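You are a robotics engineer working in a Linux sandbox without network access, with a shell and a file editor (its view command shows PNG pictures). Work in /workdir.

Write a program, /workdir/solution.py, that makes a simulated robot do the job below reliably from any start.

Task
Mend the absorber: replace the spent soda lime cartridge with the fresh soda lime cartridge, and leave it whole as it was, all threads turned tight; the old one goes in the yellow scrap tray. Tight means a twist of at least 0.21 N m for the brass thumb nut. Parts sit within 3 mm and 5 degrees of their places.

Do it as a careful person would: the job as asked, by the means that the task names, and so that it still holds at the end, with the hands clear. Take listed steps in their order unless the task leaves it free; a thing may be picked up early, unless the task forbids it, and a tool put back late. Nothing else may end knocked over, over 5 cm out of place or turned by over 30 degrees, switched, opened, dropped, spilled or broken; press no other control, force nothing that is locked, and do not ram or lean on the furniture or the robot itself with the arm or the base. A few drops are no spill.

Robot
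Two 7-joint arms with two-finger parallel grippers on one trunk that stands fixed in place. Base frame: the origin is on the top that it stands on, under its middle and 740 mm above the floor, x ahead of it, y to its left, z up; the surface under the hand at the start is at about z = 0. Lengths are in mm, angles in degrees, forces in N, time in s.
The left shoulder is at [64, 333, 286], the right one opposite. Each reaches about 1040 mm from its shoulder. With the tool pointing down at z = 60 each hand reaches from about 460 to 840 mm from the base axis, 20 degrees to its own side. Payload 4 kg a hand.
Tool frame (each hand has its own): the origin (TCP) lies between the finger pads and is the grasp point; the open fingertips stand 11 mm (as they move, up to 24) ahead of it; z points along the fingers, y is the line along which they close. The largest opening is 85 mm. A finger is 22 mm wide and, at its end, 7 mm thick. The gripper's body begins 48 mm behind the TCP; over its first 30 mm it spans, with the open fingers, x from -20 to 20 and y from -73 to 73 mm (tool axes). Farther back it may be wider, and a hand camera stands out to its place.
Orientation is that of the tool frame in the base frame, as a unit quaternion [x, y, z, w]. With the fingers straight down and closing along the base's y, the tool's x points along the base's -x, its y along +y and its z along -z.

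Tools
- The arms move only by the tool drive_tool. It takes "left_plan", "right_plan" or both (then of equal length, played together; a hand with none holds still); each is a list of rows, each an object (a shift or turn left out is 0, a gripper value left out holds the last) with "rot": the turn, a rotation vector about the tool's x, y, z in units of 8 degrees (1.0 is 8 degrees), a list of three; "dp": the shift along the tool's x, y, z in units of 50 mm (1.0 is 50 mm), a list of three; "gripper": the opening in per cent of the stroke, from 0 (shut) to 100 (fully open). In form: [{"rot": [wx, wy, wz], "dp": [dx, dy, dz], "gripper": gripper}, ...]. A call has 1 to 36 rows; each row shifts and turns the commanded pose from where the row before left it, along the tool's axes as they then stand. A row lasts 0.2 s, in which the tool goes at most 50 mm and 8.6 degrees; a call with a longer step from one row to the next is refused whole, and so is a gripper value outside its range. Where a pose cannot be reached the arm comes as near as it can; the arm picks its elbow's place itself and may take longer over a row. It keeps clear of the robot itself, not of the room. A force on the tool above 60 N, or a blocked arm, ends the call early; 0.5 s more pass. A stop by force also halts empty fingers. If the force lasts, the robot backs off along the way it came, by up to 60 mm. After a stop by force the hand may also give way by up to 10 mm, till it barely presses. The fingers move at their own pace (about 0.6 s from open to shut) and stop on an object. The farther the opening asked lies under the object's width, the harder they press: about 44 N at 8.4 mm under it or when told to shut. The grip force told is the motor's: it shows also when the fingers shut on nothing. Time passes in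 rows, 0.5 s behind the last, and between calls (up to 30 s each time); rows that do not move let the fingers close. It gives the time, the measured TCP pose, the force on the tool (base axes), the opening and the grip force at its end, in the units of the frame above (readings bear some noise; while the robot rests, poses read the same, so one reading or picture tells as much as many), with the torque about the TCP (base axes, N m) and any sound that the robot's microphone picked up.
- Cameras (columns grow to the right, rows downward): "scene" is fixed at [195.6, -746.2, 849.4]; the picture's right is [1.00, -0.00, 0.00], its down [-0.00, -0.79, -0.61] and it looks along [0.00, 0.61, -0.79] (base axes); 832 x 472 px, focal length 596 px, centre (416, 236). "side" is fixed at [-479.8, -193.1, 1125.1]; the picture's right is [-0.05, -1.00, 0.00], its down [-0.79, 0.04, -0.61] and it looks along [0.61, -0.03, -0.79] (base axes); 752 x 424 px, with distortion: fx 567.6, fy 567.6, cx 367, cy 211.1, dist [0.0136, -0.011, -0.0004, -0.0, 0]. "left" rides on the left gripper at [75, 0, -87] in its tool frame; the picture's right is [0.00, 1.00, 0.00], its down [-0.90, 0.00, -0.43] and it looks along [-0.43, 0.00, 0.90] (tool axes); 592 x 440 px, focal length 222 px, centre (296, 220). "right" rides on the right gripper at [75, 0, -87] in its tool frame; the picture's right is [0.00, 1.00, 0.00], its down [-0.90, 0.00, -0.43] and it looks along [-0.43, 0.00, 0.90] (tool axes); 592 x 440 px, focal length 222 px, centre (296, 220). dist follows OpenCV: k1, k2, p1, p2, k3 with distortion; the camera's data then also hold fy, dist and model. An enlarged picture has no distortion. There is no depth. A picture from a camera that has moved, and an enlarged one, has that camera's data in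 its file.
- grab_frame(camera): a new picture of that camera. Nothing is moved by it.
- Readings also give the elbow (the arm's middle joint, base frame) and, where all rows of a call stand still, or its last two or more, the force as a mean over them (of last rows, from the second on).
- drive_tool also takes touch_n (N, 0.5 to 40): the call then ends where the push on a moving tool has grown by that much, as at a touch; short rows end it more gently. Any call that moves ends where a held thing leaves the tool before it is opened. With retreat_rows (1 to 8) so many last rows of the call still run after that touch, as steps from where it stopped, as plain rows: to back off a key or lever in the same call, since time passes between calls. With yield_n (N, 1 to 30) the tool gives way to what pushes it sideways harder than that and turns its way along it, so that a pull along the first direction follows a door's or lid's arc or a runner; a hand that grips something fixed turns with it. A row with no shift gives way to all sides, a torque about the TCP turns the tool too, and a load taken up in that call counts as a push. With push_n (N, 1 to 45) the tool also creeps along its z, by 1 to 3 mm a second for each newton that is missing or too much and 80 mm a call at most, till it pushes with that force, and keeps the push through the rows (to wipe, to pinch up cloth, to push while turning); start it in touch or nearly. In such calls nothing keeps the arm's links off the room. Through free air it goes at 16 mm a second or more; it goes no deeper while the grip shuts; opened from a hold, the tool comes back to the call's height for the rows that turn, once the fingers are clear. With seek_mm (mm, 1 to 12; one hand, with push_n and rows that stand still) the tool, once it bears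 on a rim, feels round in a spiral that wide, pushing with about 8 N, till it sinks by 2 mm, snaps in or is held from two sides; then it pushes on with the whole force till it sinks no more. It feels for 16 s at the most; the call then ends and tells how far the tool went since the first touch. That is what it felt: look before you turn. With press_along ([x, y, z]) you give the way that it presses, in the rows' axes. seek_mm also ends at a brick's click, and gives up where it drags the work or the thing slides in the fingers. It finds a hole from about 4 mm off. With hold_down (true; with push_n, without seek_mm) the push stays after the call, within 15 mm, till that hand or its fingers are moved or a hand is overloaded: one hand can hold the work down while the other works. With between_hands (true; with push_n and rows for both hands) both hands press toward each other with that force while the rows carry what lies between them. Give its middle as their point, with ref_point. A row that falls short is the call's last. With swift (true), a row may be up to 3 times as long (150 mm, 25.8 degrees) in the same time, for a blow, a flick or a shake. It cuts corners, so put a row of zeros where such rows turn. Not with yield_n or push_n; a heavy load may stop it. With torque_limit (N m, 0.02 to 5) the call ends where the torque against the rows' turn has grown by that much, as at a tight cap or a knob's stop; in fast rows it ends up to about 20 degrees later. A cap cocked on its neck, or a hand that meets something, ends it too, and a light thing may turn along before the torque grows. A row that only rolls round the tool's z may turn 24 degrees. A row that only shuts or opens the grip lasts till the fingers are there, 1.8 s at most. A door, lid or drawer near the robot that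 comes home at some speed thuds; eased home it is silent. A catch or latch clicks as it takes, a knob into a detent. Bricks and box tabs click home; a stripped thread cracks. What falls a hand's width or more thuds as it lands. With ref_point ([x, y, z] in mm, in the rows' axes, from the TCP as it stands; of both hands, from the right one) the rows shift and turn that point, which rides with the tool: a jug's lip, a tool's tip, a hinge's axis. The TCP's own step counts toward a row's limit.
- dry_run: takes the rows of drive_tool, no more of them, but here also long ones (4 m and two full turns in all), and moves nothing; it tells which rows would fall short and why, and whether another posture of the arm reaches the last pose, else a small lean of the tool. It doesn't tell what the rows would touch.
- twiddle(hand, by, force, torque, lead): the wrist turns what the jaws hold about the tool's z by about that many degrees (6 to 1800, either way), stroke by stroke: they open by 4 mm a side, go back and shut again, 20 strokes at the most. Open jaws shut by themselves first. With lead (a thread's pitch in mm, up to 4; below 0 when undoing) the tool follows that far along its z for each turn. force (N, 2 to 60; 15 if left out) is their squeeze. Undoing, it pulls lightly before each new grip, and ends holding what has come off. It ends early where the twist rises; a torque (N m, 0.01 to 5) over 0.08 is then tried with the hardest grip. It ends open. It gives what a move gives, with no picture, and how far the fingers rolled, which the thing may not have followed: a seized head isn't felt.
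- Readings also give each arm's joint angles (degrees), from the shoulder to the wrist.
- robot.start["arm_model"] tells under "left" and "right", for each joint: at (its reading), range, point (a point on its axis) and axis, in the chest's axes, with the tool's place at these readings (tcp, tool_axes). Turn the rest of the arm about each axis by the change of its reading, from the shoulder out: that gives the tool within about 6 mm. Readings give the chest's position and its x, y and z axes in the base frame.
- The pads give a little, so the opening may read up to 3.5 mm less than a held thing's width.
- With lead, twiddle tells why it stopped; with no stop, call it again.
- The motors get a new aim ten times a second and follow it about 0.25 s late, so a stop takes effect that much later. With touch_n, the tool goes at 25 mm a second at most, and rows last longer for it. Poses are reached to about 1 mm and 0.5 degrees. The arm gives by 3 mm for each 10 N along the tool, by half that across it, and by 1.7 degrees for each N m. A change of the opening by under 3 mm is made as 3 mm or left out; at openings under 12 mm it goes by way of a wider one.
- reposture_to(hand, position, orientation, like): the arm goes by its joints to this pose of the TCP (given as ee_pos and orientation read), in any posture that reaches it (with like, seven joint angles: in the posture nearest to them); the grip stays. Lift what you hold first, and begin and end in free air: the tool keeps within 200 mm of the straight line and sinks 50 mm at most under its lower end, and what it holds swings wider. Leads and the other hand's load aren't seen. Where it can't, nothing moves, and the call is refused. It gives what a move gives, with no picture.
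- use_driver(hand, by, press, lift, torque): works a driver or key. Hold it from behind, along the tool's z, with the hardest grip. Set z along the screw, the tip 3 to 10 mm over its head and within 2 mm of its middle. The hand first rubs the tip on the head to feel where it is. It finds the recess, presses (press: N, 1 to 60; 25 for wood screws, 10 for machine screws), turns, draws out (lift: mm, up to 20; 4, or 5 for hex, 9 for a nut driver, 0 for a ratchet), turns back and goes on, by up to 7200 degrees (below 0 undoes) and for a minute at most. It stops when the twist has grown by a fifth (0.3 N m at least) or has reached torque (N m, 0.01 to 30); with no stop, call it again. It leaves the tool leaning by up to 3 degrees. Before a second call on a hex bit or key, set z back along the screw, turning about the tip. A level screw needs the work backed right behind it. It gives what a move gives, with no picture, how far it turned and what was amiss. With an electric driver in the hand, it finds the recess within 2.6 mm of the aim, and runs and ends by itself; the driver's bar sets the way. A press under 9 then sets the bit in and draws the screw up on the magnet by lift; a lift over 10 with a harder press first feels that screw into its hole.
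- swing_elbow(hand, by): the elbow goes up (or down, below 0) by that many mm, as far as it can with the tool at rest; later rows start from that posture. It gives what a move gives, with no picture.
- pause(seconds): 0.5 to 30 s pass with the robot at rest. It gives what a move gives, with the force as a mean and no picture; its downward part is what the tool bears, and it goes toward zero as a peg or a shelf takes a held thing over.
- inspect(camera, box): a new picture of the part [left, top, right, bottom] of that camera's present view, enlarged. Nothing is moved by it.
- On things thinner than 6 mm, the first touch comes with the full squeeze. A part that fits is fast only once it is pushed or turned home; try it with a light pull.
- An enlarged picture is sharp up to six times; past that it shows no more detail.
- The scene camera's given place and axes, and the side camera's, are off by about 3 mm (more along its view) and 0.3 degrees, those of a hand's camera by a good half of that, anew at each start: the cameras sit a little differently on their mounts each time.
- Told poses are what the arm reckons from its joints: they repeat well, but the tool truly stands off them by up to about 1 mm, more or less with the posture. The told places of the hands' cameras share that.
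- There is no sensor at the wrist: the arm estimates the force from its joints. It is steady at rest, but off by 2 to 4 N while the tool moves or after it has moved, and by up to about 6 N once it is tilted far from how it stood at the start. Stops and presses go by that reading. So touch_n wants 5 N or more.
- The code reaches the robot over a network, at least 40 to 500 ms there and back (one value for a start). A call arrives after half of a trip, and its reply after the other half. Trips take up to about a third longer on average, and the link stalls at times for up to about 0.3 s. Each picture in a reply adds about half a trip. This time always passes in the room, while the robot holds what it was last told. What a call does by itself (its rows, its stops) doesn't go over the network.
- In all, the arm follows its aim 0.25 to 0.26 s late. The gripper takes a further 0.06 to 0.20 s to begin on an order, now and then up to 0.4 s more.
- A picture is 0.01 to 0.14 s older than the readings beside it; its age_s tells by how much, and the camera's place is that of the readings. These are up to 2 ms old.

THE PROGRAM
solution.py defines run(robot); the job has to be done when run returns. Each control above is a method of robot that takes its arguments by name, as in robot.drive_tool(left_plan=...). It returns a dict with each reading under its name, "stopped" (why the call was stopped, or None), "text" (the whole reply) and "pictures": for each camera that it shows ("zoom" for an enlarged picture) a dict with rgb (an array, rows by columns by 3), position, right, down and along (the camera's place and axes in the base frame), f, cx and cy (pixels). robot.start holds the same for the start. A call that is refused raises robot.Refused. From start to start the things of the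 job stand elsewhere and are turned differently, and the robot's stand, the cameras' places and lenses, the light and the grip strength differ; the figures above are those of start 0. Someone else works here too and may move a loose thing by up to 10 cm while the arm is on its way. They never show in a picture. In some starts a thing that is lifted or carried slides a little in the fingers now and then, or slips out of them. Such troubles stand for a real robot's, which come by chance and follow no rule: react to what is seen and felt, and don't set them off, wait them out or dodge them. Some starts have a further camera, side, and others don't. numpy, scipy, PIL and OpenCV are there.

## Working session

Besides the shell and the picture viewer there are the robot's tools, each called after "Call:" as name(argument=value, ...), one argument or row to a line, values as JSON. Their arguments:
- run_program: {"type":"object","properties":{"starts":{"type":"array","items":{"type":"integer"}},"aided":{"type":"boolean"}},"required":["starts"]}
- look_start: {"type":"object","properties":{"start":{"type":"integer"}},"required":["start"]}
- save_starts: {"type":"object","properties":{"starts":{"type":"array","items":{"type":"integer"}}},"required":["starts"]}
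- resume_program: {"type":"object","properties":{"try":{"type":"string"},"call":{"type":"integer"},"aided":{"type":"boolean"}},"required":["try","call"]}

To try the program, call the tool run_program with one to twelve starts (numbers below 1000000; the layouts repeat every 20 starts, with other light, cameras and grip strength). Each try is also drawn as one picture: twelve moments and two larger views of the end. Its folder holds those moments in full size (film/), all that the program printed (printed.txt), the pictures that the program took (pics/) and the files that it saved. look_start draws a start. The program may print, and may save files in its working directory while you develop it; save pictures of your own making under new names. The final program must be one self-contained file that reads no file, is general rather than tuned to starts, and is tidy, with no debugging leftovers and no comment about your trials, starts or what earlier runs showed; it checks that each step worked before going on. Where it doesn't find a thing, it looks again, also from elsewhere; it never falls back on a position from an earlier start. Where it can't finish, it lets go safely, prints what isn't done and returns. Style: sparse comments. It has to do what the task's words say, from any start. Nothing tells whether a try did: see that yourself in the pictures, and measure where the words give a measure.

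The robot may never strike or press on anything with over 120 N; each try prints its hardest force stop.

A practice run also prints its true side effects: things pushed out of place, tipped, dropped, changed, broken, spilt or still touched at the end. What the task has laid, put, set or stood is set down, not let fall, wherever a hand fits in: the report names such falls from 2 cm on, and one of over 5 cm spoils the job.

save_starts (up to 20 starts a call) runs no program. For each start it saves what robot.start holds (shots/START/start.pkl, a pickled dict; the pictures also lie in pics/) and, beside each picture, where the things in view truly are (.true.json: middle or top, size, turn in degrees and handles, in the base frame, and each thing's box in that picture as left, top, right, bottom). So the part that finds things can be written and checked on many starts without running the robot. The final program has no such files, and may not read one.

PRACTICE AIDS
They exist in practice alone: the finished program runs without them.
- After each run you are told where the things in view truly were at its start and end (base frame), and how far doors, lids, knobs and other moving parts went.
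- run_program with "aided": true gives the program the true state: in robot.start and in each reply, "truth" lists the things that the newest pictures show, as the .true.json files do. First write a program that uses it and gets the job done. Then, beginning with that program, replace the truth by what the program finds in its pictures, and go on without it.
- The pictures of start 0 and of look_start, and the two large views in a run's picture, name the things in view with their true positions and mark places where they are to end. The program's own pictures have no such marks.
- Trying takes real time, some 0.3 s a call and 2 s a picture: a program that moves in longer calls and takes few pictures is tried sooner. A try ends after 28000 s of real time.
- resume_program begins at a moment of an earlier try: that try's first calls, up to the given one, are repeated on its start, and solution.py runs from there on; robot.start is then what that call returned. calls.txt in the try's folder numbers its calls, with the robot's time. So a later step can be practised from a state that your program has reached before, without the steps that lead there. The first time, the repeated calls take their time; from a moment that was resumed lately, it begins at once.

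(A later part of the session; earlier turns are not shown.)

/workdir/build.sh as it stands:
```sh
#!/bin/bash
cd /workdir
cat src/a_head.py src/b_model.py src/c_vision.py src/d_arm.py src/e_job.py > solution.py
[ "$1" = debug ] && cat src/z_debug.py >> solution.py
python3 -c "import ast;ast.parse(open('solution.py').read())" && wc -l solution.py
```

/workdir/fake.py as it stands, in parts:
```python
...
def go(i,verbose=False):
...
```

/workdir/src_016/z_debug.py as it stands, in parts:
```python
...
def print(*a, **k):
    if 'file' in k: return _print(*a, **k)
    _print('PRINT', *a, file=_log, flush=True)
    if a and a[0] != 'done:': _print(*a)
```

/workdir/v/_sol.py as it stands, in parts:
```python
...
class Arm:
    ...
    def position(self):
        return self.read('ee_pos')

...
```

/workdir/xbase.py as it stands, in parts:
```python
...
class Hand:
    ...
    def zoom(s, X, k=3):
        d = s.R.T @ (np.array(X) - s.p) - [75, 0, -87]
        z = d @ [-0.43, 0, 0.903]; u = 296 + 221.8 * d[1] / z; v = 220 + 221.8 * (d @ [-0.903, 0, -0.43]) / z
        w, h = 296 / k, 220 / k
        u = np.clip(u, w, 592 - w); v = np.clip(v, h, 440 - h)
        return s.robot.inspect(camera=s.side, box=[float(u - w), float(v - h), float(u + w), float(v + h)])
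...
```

```bash
cd /workdir && cat > tside.py <<'EOF'
from fake import *
import fake
tr=Arm.travel; n=[0]
def t(self,legs,opening=None):
    n[0]+=1
    if n[0]%7==0:
        p=self.position.copy(); sl=self.slide
        def s(goal,*a,**k): print('sidestep',(goal[:3]-p),'load',bool(self.load),end='; '); self.slide=sl; return sl(goal,*a,**k)
        self.slide=s
        return False
    return tr(self,legs,opening)
Arm.travel=t
fake.go(10)
EOF
python3 tside.py | cut -c1-500; grep -h "twidd" runs/019_*/log.txt | grep -o "'torque': [0-9.]*" | sort | uniq -c; grep -h "NOTE" runs/019_*/log.txt | grep -i "sound\|crack" | cut -c1-160 | sed 's/.*sound/sound/' | sort | uniq -c | head; grep -h -A1 "twidd" runs/019_start130/log.txt | grep NOTE | cut -c1-260 | head -8; ./build.sh
```

```text
sidestep [-40.   0.   0.] load True; sidestep [20. 20.  0.] load True; sidestep [  0. -10.   0.] load True; sidestep [-30.   0.   0.] load True; sidestep [ 30. -10.   0.] load False; 10 ok lid 0 t 907 cpu 21 calls 335 pics 63 sw 3 worst (53, 'up', 'left', 'take off the seal ') q [ 72.  49. 138. 101. 137.]
    h100 thumL>ta-127 -25 h100 thumL>ta-153 102 clamL>ta-178 -76 sealL>ta 64 -115 spenR>trt-12 fresL>se sealL>se clamL>se [GAP10] thumL>se h100 thumL>se h100 h100 h100 h100
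     88 'torque': 0.36
   NOTE fingers rolled: 160.0 | strokes: 2
   NOTE fingers rolled: 37.0 | strokes: 2 | stopped: the twist at the wrist rose to the torque asked for
   NOTE fingers rolled: 1.0 | strokes: 2 | stopped: the twist at the wrist rose to the torque asked for
   NOTE fingers rolled: 122.0 | strokes: 3 | stopped: the twist at the wrist rose to the torque asked for
   NOTE fingers rolled: 2.0 | strokes: 2 | stopped: the twist at the wrist rose to the torque asked for
   NOTE fingers rolled: 1.0 | strokes: 2 | stopped: the twist at the wrist rose to the torque asked for
   NOTE fingers rolled: 13.0 | strokes: 2 | stopped: the twist at the wrist rose to the torque asked for
1649 solution.py
```

Call:
run_program(
  starts=[141,142,144,149,152,155,156,159,140,150,153,148],
)

```text
start 141: the program ran to its end; ended at 866 s after 376 calls; force stops 0; side effects: none; picture: runs/020_start141/film.png
truly, at the start (base frame, mm): fresh soda lime cartridge middle [131.0, 117.0, 34.0], turned 43.0 degrees; seal ring middle [172.0, -83.0, 96.0], turned -45.0 degrees; clamp lid middle [172.0, -83.0, 116.0], turned -45.0 degrees; brass thumb nut middle [134.0, -45.0, 121.0], turned -45.0 degrees; brass thumb nut middle [210.0, -121.0, 121.0], turned -45.0 degrees; spent soda lime cartridge middle [172.0, -83.0, 64.0], turned -45.0 degrees; yellow scrap tray top [377.0, -224.0, 4.0], turned -50.0 degrees; leaflet middle [449.0, 35.0, 133.0], turned -63.0 degrees; scrap tray middle [377.0, -224.0, 15.0], turned -50.0 degrees; leaflet middle [603.0, 349.0, 133.0], turned 135.0 degrees
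truly, at the end (base frame, mm): fresh soda lime cartridge middle [171.0, -83.0, 64.0], turned 56.0 degrees; seal ring middle [172.0, -83.0, 96.0], turned -41.0 degrees; clamp lid middle [173.0, -82.0, 116.0], turned -45.0 degrees; brass thumb nut middle [134.0, -45.0, 122.0], turned 88.0 degrees; brass thumb nut middle [210.0, -121.0, 121.0], turned 20.0 degrees; spent soda lime cartridge middle [377.0, -224.0, 38.0], turned -33.0 degrees; yellow scrap tray top [377.0, -224.0, 4.0], turned -50.0 degrees; scrap tray middle [377.0, -224.0, 15.0], turned -50.0 degrees; leaflet middle [449.0, 35.0, 133.0], turned -63.0 degrees
done: find the absorber, the tray and the fresh cartridge
done: take off the first nut
done: take off the second nut
done: take off the lid
done: take off the seal ring
spent cartridge: the spent cartridge does not go down
done: put the spent cartridge in the tray
done: seat the fresh cartridge
done: put the seal ring back
done: put the lid back
done: run the first nut down
done: run the second nut down
done: tighten the second nut
done: tighten the first nut
done: check the second nut

start 142: the program ran to its end; ended at 836 s after 358 calls; force stops 0; side effects: none; picture: runs/020_start142/film.png
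truly, at the start (base frame, mm): fresh soda lime cartridge middle [100.0, -164.0, 34.0], turned 131.0 degrees; seal ring middle [263.0, -180.0, 96.0], turned -90.0 degrees; clamp lid middle [263.0, -180.0, 116.0], turned -90.0 degrees; brass thumb nut middle [263.0, -126.0, 121.0], turned -90.0 degrees; brass thumb nut middle [263.0, -234.0, 121.0], turned -90.0 degrees; spent soda lime cartridge middle [263.0, -180.0, 64.0], turned -90.0 degrees; yellow scrap tray top [279.0, -385.0, 4.0], turned -89.0 degrees; leaflet middle [569.0, -194.0, 133.0], turned -97.0 degrees; scrap tray middle [279.0, -385.0, 15.0], turned -89.0 degrees; leaflet middle [873.0, -180.0, 133.0], turned 90.0 degrees
truly, at the end (base frame, mm): fresh soda lime cartridge middle [263.0, -181.0, 64.0], turned 130.0 degrees; seal ring middle [264.0, -181.0, 96.0], turned -107.0 degrees; clamp lid middle [263.0, -181.0, 116.0], turned -90.0 degrees; brass thumb nut middle [263.0, -126.0, 122.0], turned 30.0 degrees; brass thumb nut middle [263.0, -234.0, 121.0], turned -21.0 degrees; spent soda lime cartridge middle [280.0, -386.0, 38.0], turned -102.0 degrees; yellow scrap tray top [279.0, -385.0, 4.0], turned -89.0 degrees; scrap tray middle [279.0, -385.0, 15.0], turned -89.0 degrees; leaflet middle [569.0, -194.0, 133.0], turned -97.0 degrees
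done: find the absorber, the tray and the fresh cartridge
done: take off the first nut
done: take off the second nut
done: take off the lid
done: take off the seal ring
done: put the spent cartridge in the tray
done: seat the fresh cartridge
done: put the seal ring back
done: put the lid back
done: run the first nut down
done: run the second nut down
done: tighten the second nut
done: tighten the first nut
done: check the second nut

start 144: the program ran to its end; ended at 1071 s after 448 calls; force stops 0; side effects: none; picture: runs/020_start144/film.png
truly, at the start (base frame, mm): fresh soda lime cartridge middle [182.0, 99.0, 34.0], turned 29.0 degrees; seal ring middle [207.0, -118.0, 96.0], turned -45.0 degrees; clamp lid middle [207.0, -118.0, 116.0], turned -45.0 degrees; brass thumb nut middle [169.0, -80.0, 121.0], turned -45.0 degrees; brass thumb nut middle [245.0, -156.0, 121.0], turned -45.0 degrees; spent soda lime cartridge middle [207.0, -118.0, 64.0], turned -45.0 degrees; yellow scrap tray top [401.0, -285.0, 4.0], turned -29.0 degrees; leaflet middle [515.0, 5.0, 133.0], turned -59.0 degrees; leaflet middle [639.0, 313.0, 133.0], turned 135.0 degrees; scrap tray middle [401.0, -285.0, 15.0], turned -29.0 degrees
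truly, at the end (base frame, mm): fresh soda lime cartridge middle [207.0, -119.0, 64.0], turned 142.0 degrees; seal ring middle [208.0, -119.0, 96.0], turned -45.0 degrees; clamp lid middle [207.0, -119.0, 116.0], turned -45.0 degrees; brass thumb nut middle [169.0, -80.0, 122.0], turned 177.0 degrees; brass thumb nut middle [245.0, -156.0, 121.0], turned 69.0 degrees; spent soda lime cartridge middle [404.0, -285.0, 38.0], turned -30.0 degrees; yellow scrap tray top [401.0, -285.0, 4.0], turned -29.0 degrees; scrap tray middle [401.0, -285.0, 15.0], turned -29.0 degrees; leaflet middle [515.0, 5.0, 133.0], turned -59.0 degrees
truly, parts that move: white specimen mailer tuck flap turns from 90 (shut) to 0 (open) degrees: -0 at the start, -0 to -0 on the way, -0 at the end; white specimen mailer right lid wing turns from 90 (shut) to 0 (open) degrees: 0 at the start, 0 to 0 on the way, 0 at the end
done: find the absorber, the tray and the fresh cartridge
done: take off the first nut
done: take off the second nut
done: take off the lid
done: take off the seal ring
done: put the spent cartridge in the tray
fresh cartridge: stopped in row 10 (left hand): the held thing left the tool; the commanded pose is now the measured one
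done: seat the fresh cartridge
done: put the seal ring back
done: put the lid back
done: run the first nut down
done: run the second nut down
done: tighten the second nut
done: tighten the first nut
done: check the second nut

start 149: the program ran to its end; ended at 1016 s after 377 calls; force stops 0; side effects: none; picture: runs/020_start149/film.png
truly, at the start (base frame, mm): fresh soda lime cartridge middle [259.0, 29.0, 34.0], turned 148.0 degrees; seal ring middle [243.0, -153.0, 96.0], turned -45.0 degrees; clamp lid middle [243.0, -153.0, 116.0], turned -45.0 degrees; brass thumb nut middle [204.0, -115.0, 121.0], turned -45.0 degrees; brass thumb nut middle [281.0, -192.0, 121.0], turned -45.0 degrees; spent soda lime cartridge middle [243.0, -153.0, 64.0], turned -45.0 degrees; yellow scrap tray top [414.0, -355.0, 4.0], turned -38.0 degrees; leaflet middle [447.0, 72.0, 133.0], turned -44.0 degrees; scrap tray middle [414.0, -355.0, 15.0], turned -38.0 degrees
truly, at the end (base frame, mm): fresh soda lime cartridge middle [242.0, -154.0, 64.0], turned 150.0 degrees; seal ring middle [242.0, -154.0, 96.0], turned -57.0 degrees; clamp lid middle [243.0, -154.0, 116.0], turned -45.0 degrees; brass thumb nut middle [204.0, -115.0, 122.0], turned 117.0 degrees; brass thumb nut middle [281.0, -192.0, 121.0], turned 64.0 degrees; spent soda lime cartridge middle [414.0, -356.0, 38.0], turned -85.0 degrees; yellow scrap tray top [414.0, -355.0, 4.0], turned -38.0 degrees; scrap tray middle [414.0, -355.0, 15.0], turned -38.0 degrees; leaflet middle [447.0, 72.0, 133.0], turned -44.0 degrees
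done: find the absorber, the tray and the fresh cartridge
done: take off the first nut
done: take off the second nut
done: take off the lid
done: take off the seal ring
done: put the spent cartridge in the tray
done: seat the fresh cartridge
seal ring: the seal ring does not go down
done: put the seal ring back
done: put the lid back
done: run the first nut down
done: run the second nut down
done: tighten the second nut
done: tighten the first nut
done: check the second nut

start 152: the program ran to its end; ended at 949 s after 357 calls; force stops 0; side effects: none; picture: runs/020_start152/film.png
truly, at the start (base frame, mm): fresh soda lime cartridge middle [161.0, 147.0, 34.0], turned 130.0 degrees; seal ring middle [213.0, -130.0, 96.0], turned -90.0 degrees; clamp lid middle [213.0, -130.0, 116.0], turned -90.0 degrees; brass thumb nut middle [213.0, -76.0, 121.0], turned -90.0 degrees; brass thumb nut middle [213.0, -184.0, 121.0], turned -90.0 degrees; spent soda lime cartridge middle [213.0, -130.0, 64.0], turned -90.0 degrees; yellow scrap tray top [217.0, -332.0, 4.0], turned -104.0 degrees; leaflet middle [520.0, -47.0, 133.0], turned -105.0 degrees; scrap tray middle [217.0, -332.0, 15.0], turned -104.0 degrees; leaflet middle [823.0, -130.0, 133.0], turned 90.0 degrees
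truly, at the end (base frame, mm): fresh soda lime cartridge middle [213.0, -131.0, 64.0], turned 115.0 degrees; seal ring middle [214.0, -131.0, 96.0], turned -90.0 degrees; clamp lid middle [213.0, -130.0, 116.0], turned -90.0 degrees; brass thumb nut middle [213.0, -76.0, 122.0], turned -100.0 degrees; brass thumb nut middle [213.0, -184.0, 121.0], turned 137.0 degrees; spent soda lime cartridge middle [217.0, -334.0, 38.0], turned -90.0 degrees; yellow scrap tray top [217.0, -332.0, 4.0], turned -104.0 degrees; scrap tray middle [217.0, -332.0, 15.0], turned -104.0 degrees; leaflet middle [520.0, -47.0, 133.0], turned -105.0 degrees
done: find the absorber, the tray and the fresh cartridge
done: take off the first nut
done: take off the second nut
done: take off the lid
done: take off the seal ring
done: put the spent cartridge in the tray
done: seat the fresh cartridge
done: put the seal ring back
done: put the lid back
done: run the first nut down
done: run the second nut down
done: tighten the second nut
done: tighten the first nut
done: check the second nut

start 155: the program ran to its end; ended at 900 s after 390 calls; force stops 0; side effects: none; picture: runs/020_start155/film.png
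truly, at the start (base frame, mm): fresh soda lime cartridge middle [178.0, 121.0, 34.0], turned 136.0 degrees; seal ring middle [172.0, -83.0, 96.0], turned -45.0 degrees; clamp lid middle [172.0, -83.0, 116.0], turned -45.0 degrees; brass thumb nut middle [134.0, -45.0, 121.0], turned -45.0 degrees; brass thumb nut middle [210.0, -121.0, 121.0], turned -45.0 degrees; spent soda lime cartridge middle [172.0, -83.0, 64.0], turned -45.0 degrees; yellow scrap tray top [398.0, -214.0, 4.0], turned -41.0 degrees; leaflet middle [412.0, 106.0, 133.0], turned -48.0 degrees; scrap tray middle [398.0, -214.0, 15.0], turned -41.0 degrees
truly, at the end (base frame, mm): fresh soda lime cartridge middle [172.0, -83.0, 64.0], turned 165.0 degrees; seal ring middle [172.0, -84.0, 96.0], turned -77.0 degrees; clamp lid middle [172.0, -83.0, 116.0], turned -45.0 degrees; brass thumb nut middle [134.0, -45.0, 122.0], turned -72.0 degrees; brass thumb nut middle [210.0, -121.0, 121.0], turned 170.0 degrees; spent soda lime cartridge middle [399.0, -215.0, 38.0], turned -30.0 degrees; yellow scrap tray top [398.0, -214.0, 4.0], turned -41.0 degrees; scrap tray middle [398.0, -214.0, 15.0], turned -41.0 degrees; leaflet middle [412.0, 106.0, 133.0], turned -48.0 degrees
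done: find the absorber, the tray and the fresh cartridge
done: take off the first nut
done: take off the second nut
done: take off the lid
done: take off the seal ring
done: put the spent cartridge in the tray
done: seat the fresh cartridge
seal ring: the seal ring is not where it was
done: put the seal ring back
done: put the lid back
done: run the first nut down
done: run the second nut down
done: tighten the second nut
done: tighten the first nut
done: check the second nut

start 156: the program ran to its end; ended at 871 s after 379 calls; force stops 0; side effects: none; picture: runs/020_start156/film.png
truly, at the start (base frame, mm): fresh soda lime cartridge middle [104.0, 115.0, 34.0], turned 160.0 degrees; seal ring middle [172.0, -83.0, 96.0], turned -45.0 degrees; clamp lid middle [172.0, -83.0, 116.0], turned -45.0 degrees; brass thumb nut middle [134.0, -45.0, 121.0], turned -45.0 degrees; brass thumb nut middle [210.0, -121.0, 121.0], turned -45.0 degrees; spent soda lime cartridge middle [172.0, -83.0, 64.0], turned -45.0 degrees; yellow scrap tray top [335.0, -230.0, 4.0], turned -32.0 degrees; leaflet middle [463.0, 95.0, 133.0], turned -49.0 degrees; scrap tray middle [335.0, -230.0, 15.0], turned -32.0 degrees
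truly, at the end (base frame, mm): fresh soda lime cartridge middle [172.0, -83.0, 64.0], turned 172.0 degrees; seal ring middle [172.0, -84.0, 96.0], turned -75.0 degrees; clamp lid middle [172.0, -83.0, 116.0], turned -45.0 degrees; brass thumb nut middle [134.0, -45.0, 122.0], turned 38.0 degrees; brass thumb nut middle [210.0, -121.0, 121.0], turned -143.0 degrees; spent soda lime cartridge middle [331.0, -227.0, 38.0], turned -30.0 degrees; yellow scrap tray top [335.0, -230.0, 4.0], turned -32.0 degrees; scrap tray middle [335.0, -230.0, 15.0], turned -32.0 degrees; leaflet middle [463.0, 95.0, 133.0], turned -49.0 degrees
done: find the absorber, the tray and the fresh cartridge
done: take off the first nut
done: take off the second nut
done: take off the lid
done: take off the seal ring
done: put the spent cartridge in the tray
fresh cartridge: stopped in row 10 (left hand): the held thing left the tool; the commanded pose is now the measured one
done: seat the fresh cartridge
done: put the seal ring back
done: put the lid back
done: run the first nut down
done: run the second nut down
done: tighten the second nut
done: tighten the first nut
done: check the second nut

start 159: the program ran to its end; ended at 1035 s after 378 calls; force stops 0; side effects: none; picture: runs/020_start159/film.png
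truly, at the start (base frame, mm): fresh soda lime cartridge middle [413.0, 222.0, 34.0], turned 147.0 degrees; seal ring middle [271.0, 182.0, 96.0], turned -135.0 degrees; clamp lid middle [271.0, 182.0, 116.0], turned -135.0 degrees; brass thumb nut middle [309.0, 220.0, 121.0], turned -135.0 degrees; brass thumb nut middle [233.0, 144.0, 121.0], turned -135.0 degrees; spent soda lime cartridge middle [271.0, 182.0, 64.0], turned -135.0 degrees; yellow scrap tray top [142.0, -90.0, 4.0], turned -105.0 degrees; leaflet middle [535.0, 17.0, 133.0], turned -139.0 degrees; scrap tray middle [142.0, -90.0, 15.0], turned -105.0 degrees
truly, at the end (base frame, mm): fresh soda lime cartridge middle [271.0, 182.0, 64.0], turned 66.0 degrees; seal ring middle [271.0, 183.0, 96.0], turned -133.0 degrees; clamp lid middle [271.0, 183.0, 116.0], turned -135.0 degrees; brass thumb nut middle [309.0, 220.0, 122.0], turned 74.0 degrees; brass thumb nut middle [233.0, 144.0, 121.0], turned -39.0 degrees; spent soda lime cartridge middle [143.0, -92.0, 38.0], turned 135.0 degrees; yellow scrap tray top [142.0, -90.0, 4.0], turned -105.0 degrees; scrap tray middle [142.0, -90.0, 15.0], turned -105.0 degrees; leaflet middle [535.0, 17.0, 133.0], turned -139.0 degrees
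done: find the absorber, the tray and the fresh cartridge
done: take off the first nut
done: take off the second nut
done: take off the lid
done: take off the seal ring
done: put the spent cartridge in the tray
fresh cartridge: the fresh cartridge is not where it was
done: seat the fresh cartridge
done: put the seal ring back
done: put the lid back
done: run the first nut down
done: run the second nut down
done: tighten the second nut
done: tighten the first nut
done: check the second nut

start 140: the program ran to its end; ended at 850 s after 360 calls; force stops 0; side effects: none; picture: runs/020_start140/film.png
truly, at the start (base frame, mm): fresh soda lime cartridge middle [159.0, 26.0, 34.0], turned -154.0 degrees; seal ring middle [207.0, -189.0, 96.0], turned -45.0 degrees; clamp lid middle [207.0, -189.0, 116.0], turned -45.0 degrees; brass thumb nut middle [169.0, -151.0, 121.0], turned -45.0 degrees; brass thumb nut middle [245.0, -227.0, 121.0], turned -45.0 degrees; spent soda lime cartridge middle [207.0, -189.0, 64.0], turned -45.0 degrees; yellow scrap tray top [413.0, -337.0, 4.0], turned -57.0 degrees; leaflet middle [429.0, 8.0, 133.0], turned -48.0 degrees; leaflet middle [639.0, 243.0, 133.0], turned 135.0 degrees; scrap tray middle [413.0, -337.0, 15.0], turned -57.0 degrees
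truly, at the end (base frame, mm): fresh soda lime cartridge middle [207.0, -188.0, 64.0], turned 175.0 degrees; seal ring middle [207.0, -189.0, 96.0], turned -43.0 degrees; clamp lid middle [207.0, -189.0, 116.0], turned -45.0 degrees; brass thumb nut middle [169.0, -151.0, 122.0], turned -26.0 degrees; brass thumb nut middle [245.0, -227.0, 121.0], turned 75.0 degrees; spent soda lime cartridge middle [412.0, -339.0, 38.0], turned -30.0 degrees; yellow scrap tray top [413.0, -337.0, 4.0], turned -57.0 degrees; scrap tray middle [413.0, -337.0, 15.0], turned -57.0 degrees; leaflet middle [429.0, 8.0, 133.0], turned -48.0 degrees
done: find the absorber, the tray and the fresh cartridge
done: take off the first nut
done: take off the second nut
done: take off the lid
done: take off the seal ring
done: put the spent cartridge in the tray
done: seat the fresh cartridge
done: put the seal ring back
done: put the lid back
done: run the first nut down
done: run the second nut down
done: tighten the second nut
done: tighten the first nut
done: check the second nut

start 150: the program ran to its end; ended at 923 s after 361 calls; force stops 0; side effects: none; picture: runs/020_start150/film.png
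truly, at the start (base frame, mm): fresh soda lime cartridge middle [135.0, -67.0, 34.0], turned 11.0 degrees; seal ring middle [242.0, -224.0, 96.0], turned -45.0 degrees; clamp lid middle [242.0, -224.0, 116.0], turned -45.0 degrees; brass thumb nut middle [204.0, -186.0, 121.0], turned -45.0 degrees; brass thumb nut middle [281.0, -262.0, 121.0], turned -45.0 degrees; spent soda lime cartridge middle [242.0, -224.0, 64.0], turned -45.0 degrees; yellow scrap tray top [359.0, -470.0, 4.0], turned -45.0 degrees; leaflet middle [349.0, 5.0, 133.0], turned -44.0 degrees; scrap tray middle [359.0, -470.0, 15.0], turned -45.0 degrees
truly, at the end (base frame, mm): fresh soda lime cartridge middle [243.0, -225.0, 64.0], turned 7.0 degrees; seal ring middle [243.0, -225.0, 96.0], turned -45.0 degrees; clamp lid middle [243.0, -225.0, 116.0], turned -45.0 degrees; brass thumb nut middle [204.0, -186.0, 122.0], turned -34.0 degrees; brass thumb nut middle [281.0, -262.0, 121.0], turned -108.0 degrees; spent soda lime cartridge middle [357.0, -469.0, 38.0], turned -90.0 degrees; yellow scrap tray top [359.0, -470.0, 4.0], turned -45.0 degrees; leaflet middle [349.0, 5.0, 133.0], turned -44.0 degrees; scrap tray middle [359.0, -470.0, 15.0], turned -45.0 degrees
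done: find the absorber, the tray and the fresh cartridge
done: take off the first nut
done: take off the second nut
done: take off the lid
done: take off the seal ring
done: put the spent cartridge in the tray
done: seat the fresh cartridge
done: put the seal ring back
done: put the lid back
done: run the first nut down
done: run the second nut down
done: tighten the second nut
done: tighten the first nut
done: check the second nut

start 153: the program ran to its end; ended at 992 s after 422 calls; force stops 0; side effects: none; picture: runs/020_start153/film.png
truly, at the start (base frame, mm): fresh soda lime cartridge middle [60.0, -84.0, 34.0], turned -48.0 degrees; seal ring middle [172.0, -224.0, 96.0], turned -45.0 degrees; clamp lid middle [172.0, -224.0, 116.0], turned -45.0 degrees; brass thumb nut middle [134.0, -186.0, 121.0], turned -45.0 degrees; brass thumb nut middle [210.0, -262.0, 121.0], turned -45.0 degrees; spent soda lime cartridge middle [172.0, -224.0, 64.0], turned -45.0 degrees; yellow scrap tray top [266.0, -442.0, 4.0], turned -12.0 degrees; leaflet middle [312.0, 30.0, 133.0], turned -39.0 degrees; scrap tray middle [266.0, -442.0, 15.0], turned -12.0 degrees; leaflet middle [603.0, 207.0, 133.0], turned 135.0 degrees
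truly, at the end (base frame, mm): fresh soda lime cartridge middle [171.0, -224.0, 64.0], turned -34.0 degrees; seal ring middle [171.0, -225.0, 96.0], turned -60.0 degrees; clamp lid middle [172.0, -224.0, 116.0], turned -45.0 degrees; brass thumb nut middle [134.0, -186.0, 122.0], turned 143.0 degrees; brass thumb nut middle [210.0, -262.0, 121.0], turned -174.0 degrees; spent soda lime cartridge middle [266.0, -443.0, 38.0], turned -60.0 degrees; yellow scrap tray top [266.0, -442.0, 4.0], turned -12.0 degrees; scrap tray middle [266.0, -442.0, 15.0], turned -12.0 degrees; leaflet middle [312.0, 30.0, 133.0], turned -39.0 degrees
done: find the absorber, the tray and the fresh cartridge
done: take off the first nut
done: take off the second nut
done: take off the lid
done: take off the seal ring
done: put the spent cartridge in the tray
done: seat the fresh cartridge
done: put the seal ring back
clamp lid: the clamp lid is not where it was
done: put the lid back
done: run the first nut down
done: run the second nut down
done: tighten the second nut
done: tighten the first nut
done: check the second nut

start 148: the program ran to its end; ended at 866 s after 368 calls; force stops 0; side effects: none; picture: runs/020_start148/film.png
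truly, at the start (base frame, mm): fresh soda lime cartridge middle [117.0, -1.0, 34.0], turned -22.0 degrees; seal ring middle [213.0, -130.0, 96.0], turned -90.0 degrees; clamp lid middle [213.0, -130.0, 116.0], turned -90.0 degrees; brass thumb nut middle [213.0, -76.0, 121.0], turned -90.0 degrees; brass thumb nut middle [213.0, -184.0, 121.0], turned -90.0 degrees; spent soda lime cartridge middle [213.0, -130.0, 64.0], turned -90.0 degrees; yellow scrap tray top [279.0, -411.0, 4.0], turned -118.0 degrees; leaflet middle [494.0, -103.0, 133.0], turned -90.0 degrees; scrap tray middle [279.0, -411.0, 15.0], turned -118.0 degrees
truly, at the end (base frame, mm): fresh soda lime cartridge middle [214.0, -131.0, 64.0], turned -82.0 degrees; seal ring middle [213.0, -131.0, 96.0], turned -89.0 degrees; clamp lid middle [214.0, -130.0, 116.0], turned -90.0 degrees; brass thumb nut middle [213.0, -76.0, 122.0], turned -80.0 degrees; brass thumb nut middle [213.0, -184.0, 121.0], turned -149.0 degrees; spent soda lime cartridge middle [280.0, -410.0, 38.0], turned -165.0 degrees; yellow scrap tray top [279.0, -411.0, 4.0], turned -118.0 degrees; leaflet middle [494.0, -103.0, 133.0], turned -90.0 degrees; scrap tray middle [279.0, -411.0, 15.0], turned -118.0 degrees
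done: find the absorber, the tray and the fresh cartridge
done: take off the first nut
done: take off the second nut
done: take off the lid
done: take off the seal ring
done: put the spent cartridge in the tray
done: seat the fresh cartridge
done: put the seal ring back
done: put the lid back
done: run the first nut down
done: run the second nut down
done: tighten the second nut
done: tighten the first nut
done: check the second nut
```

```bash
cd /workdir && cat src/a_head.py src/b_model.py src/c_vision.py src/d_arm.py src/e_job.py | cmp - solution.py && echo same; grep -n "open(\|pickle\|truth\|DEBUG\|TEST" solution.py; grep -n "#" solution.py | cut -c1-140; head -3 runs/020_start141/calls.txt | cut -c1-250; for s in 141 149; do echo == $s; grep -n -i "seek\|push" runs/020_start$s/calls.txt | cut -c1-220; done
```

```text
same
12:# On the absorber: where the foot of each part sits, where a loose nut rests, and the studs.
16:TABLE_EDGE = 330.0  # from the absorber, which is screwed down, on the side away from its valves
74:# ---------------------------------------------------------------- the things of the job
239:# The absorber's x runs along the clamp and its y toward the valves.
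253:# ---------------------------------------------------------------- pictures
471:# ---------------------------------------------------------------- arms
472:# A pose is (x, y, z, yaw, tilt): yaw is the heading of the camera's side of the hand, and tilt
473:# swings the fingers toward that side about their closing line, which stays level.
477:WRIST_BERTH = 135.0  # the robot lets a wrist come no nearer to the other arm's upright axis
651:    # Planning
751:    # Moving. The rows are steps from the commanded pose, which is tracked as the aim.
848:# ---------------------------------------------------------------- the job
852:TRAVEL_Z = 85.0                  # nothing passes lower over the table
853:LOOKOUT_Z = 330.0                # clears the leaflet wherever it stands
856:LOOSE_GAP = 0.45                 # one nut run fully down alone would tip the lid
887:        self.kept = {}  # places on the table held free for the large parts
890:    # Getting about
956:    # Finding things
1172:    # Choosing grips and places
1221:            mismatch += 25 * (steps[:, None] != steps)  # the same way round as it was
1297:    # Handling
1499:    # The nuts
1 1.5 s swing_elbow
2 5.0 s drive_tool
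3 6.0 s swing_elbow
== 141
== 149
```

View /workdir/runs/020_start144/film.png

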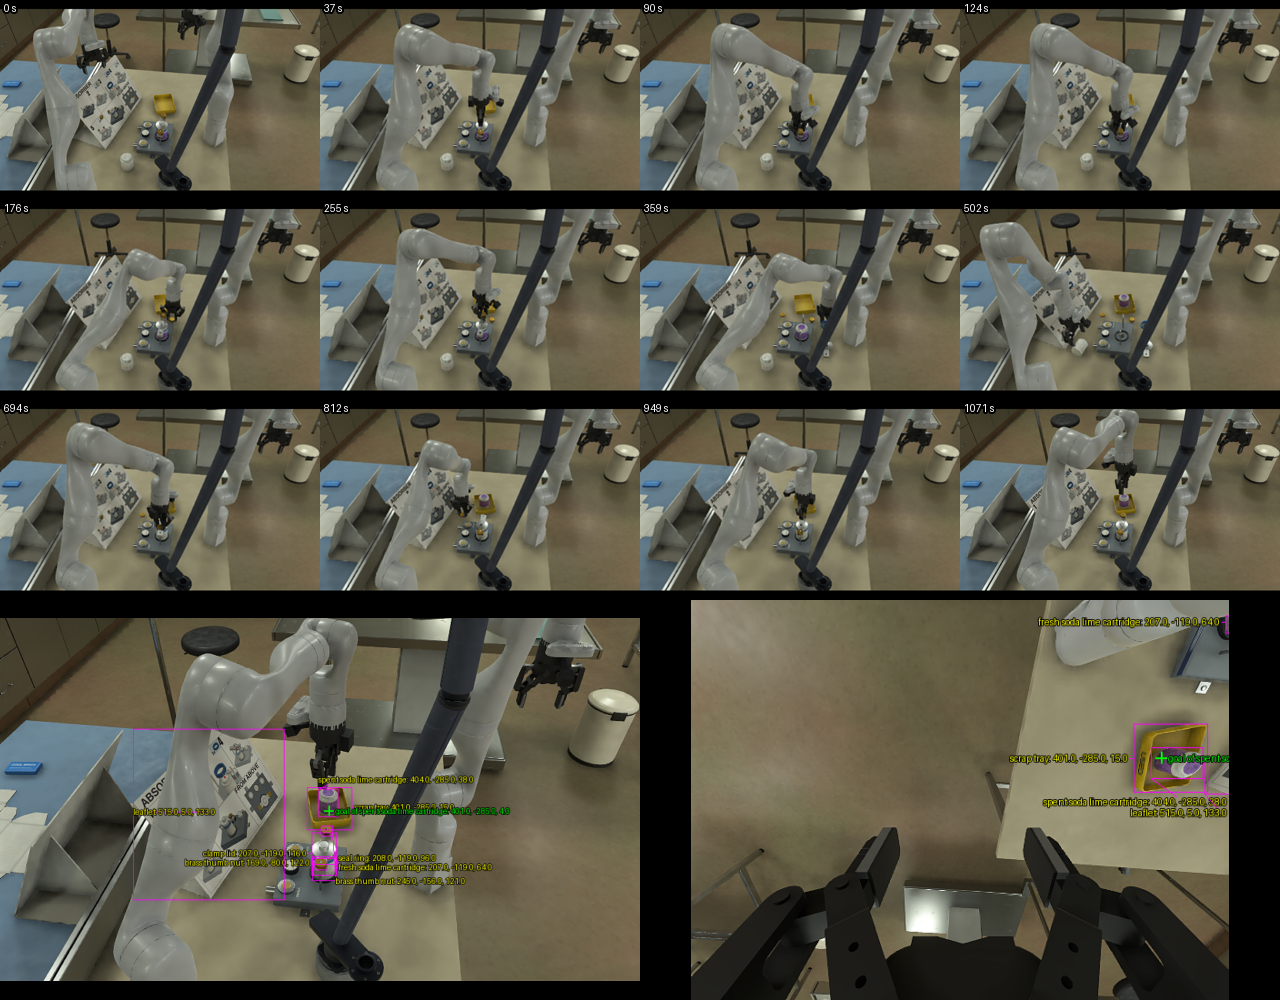

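```bash
cd /workdir && python3 - <<'EOF'
import glob, cv2, numpy as np
ims=[]
for s in (141,142,144,149,152,155,156,159,140,150,153,148):
    f=sorted(glob.glob(f'runs/020_start{s}/pics/*zoom.png'))[-1]
    im=cv2.resize(cv2.imread(f),(320,238)); cv2.putText(im,str(s),(5,20),0,0.6,(0,0,255),2); ims.append(im)
cv2.imwrite('v/end020.png',np.vstack([np.hstack(ims[i:i+4]) for i in (0,4,8)]))
rows=[]
for s,a in ((141,27),(149,36)):
    fs=sorted(glob.glob(f'runs/020_start{s}/pics/*zoom.png'))[a:a+8]; row=[]
    for f in fs:
        im=cv2.resize(cv2.imread(f),(320,238)); cv2.putText(im,f'{s}:{f.split("/")[-1][:3]}',(5,20),0,0.6,(0,0,255),2); row.append(im)
    rows+= [np.hstack(row[:4]),np.hstack(row[4:])]
cv2.imwrite('v/set020.png',np.vstack(rows))
EOF
grep -c twiddle runs/020_start*/calls.txt; grep -i "stop" runs/020_start141/calls.txt | sed -n 1,12p | cut -c1-160
```

```text
runs/020_start140/calls.txt:7
runs/020_start141/calls.txt:8
runs/020_start142/calls.txt:7
runs/020_start144/calls.txt:7
runs/020_start148/calls.txt:7
runs/020_start149/calls.txt:7
runs/020_start150/calls.txt:7
runs/020_start152/calls.txt:8
runs/020_start153/calls.txt:7
runs/020_start155/calls.txt:7
runs/020_start156/calls.txt:7
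runs/020_start159/calls.txt:8
```

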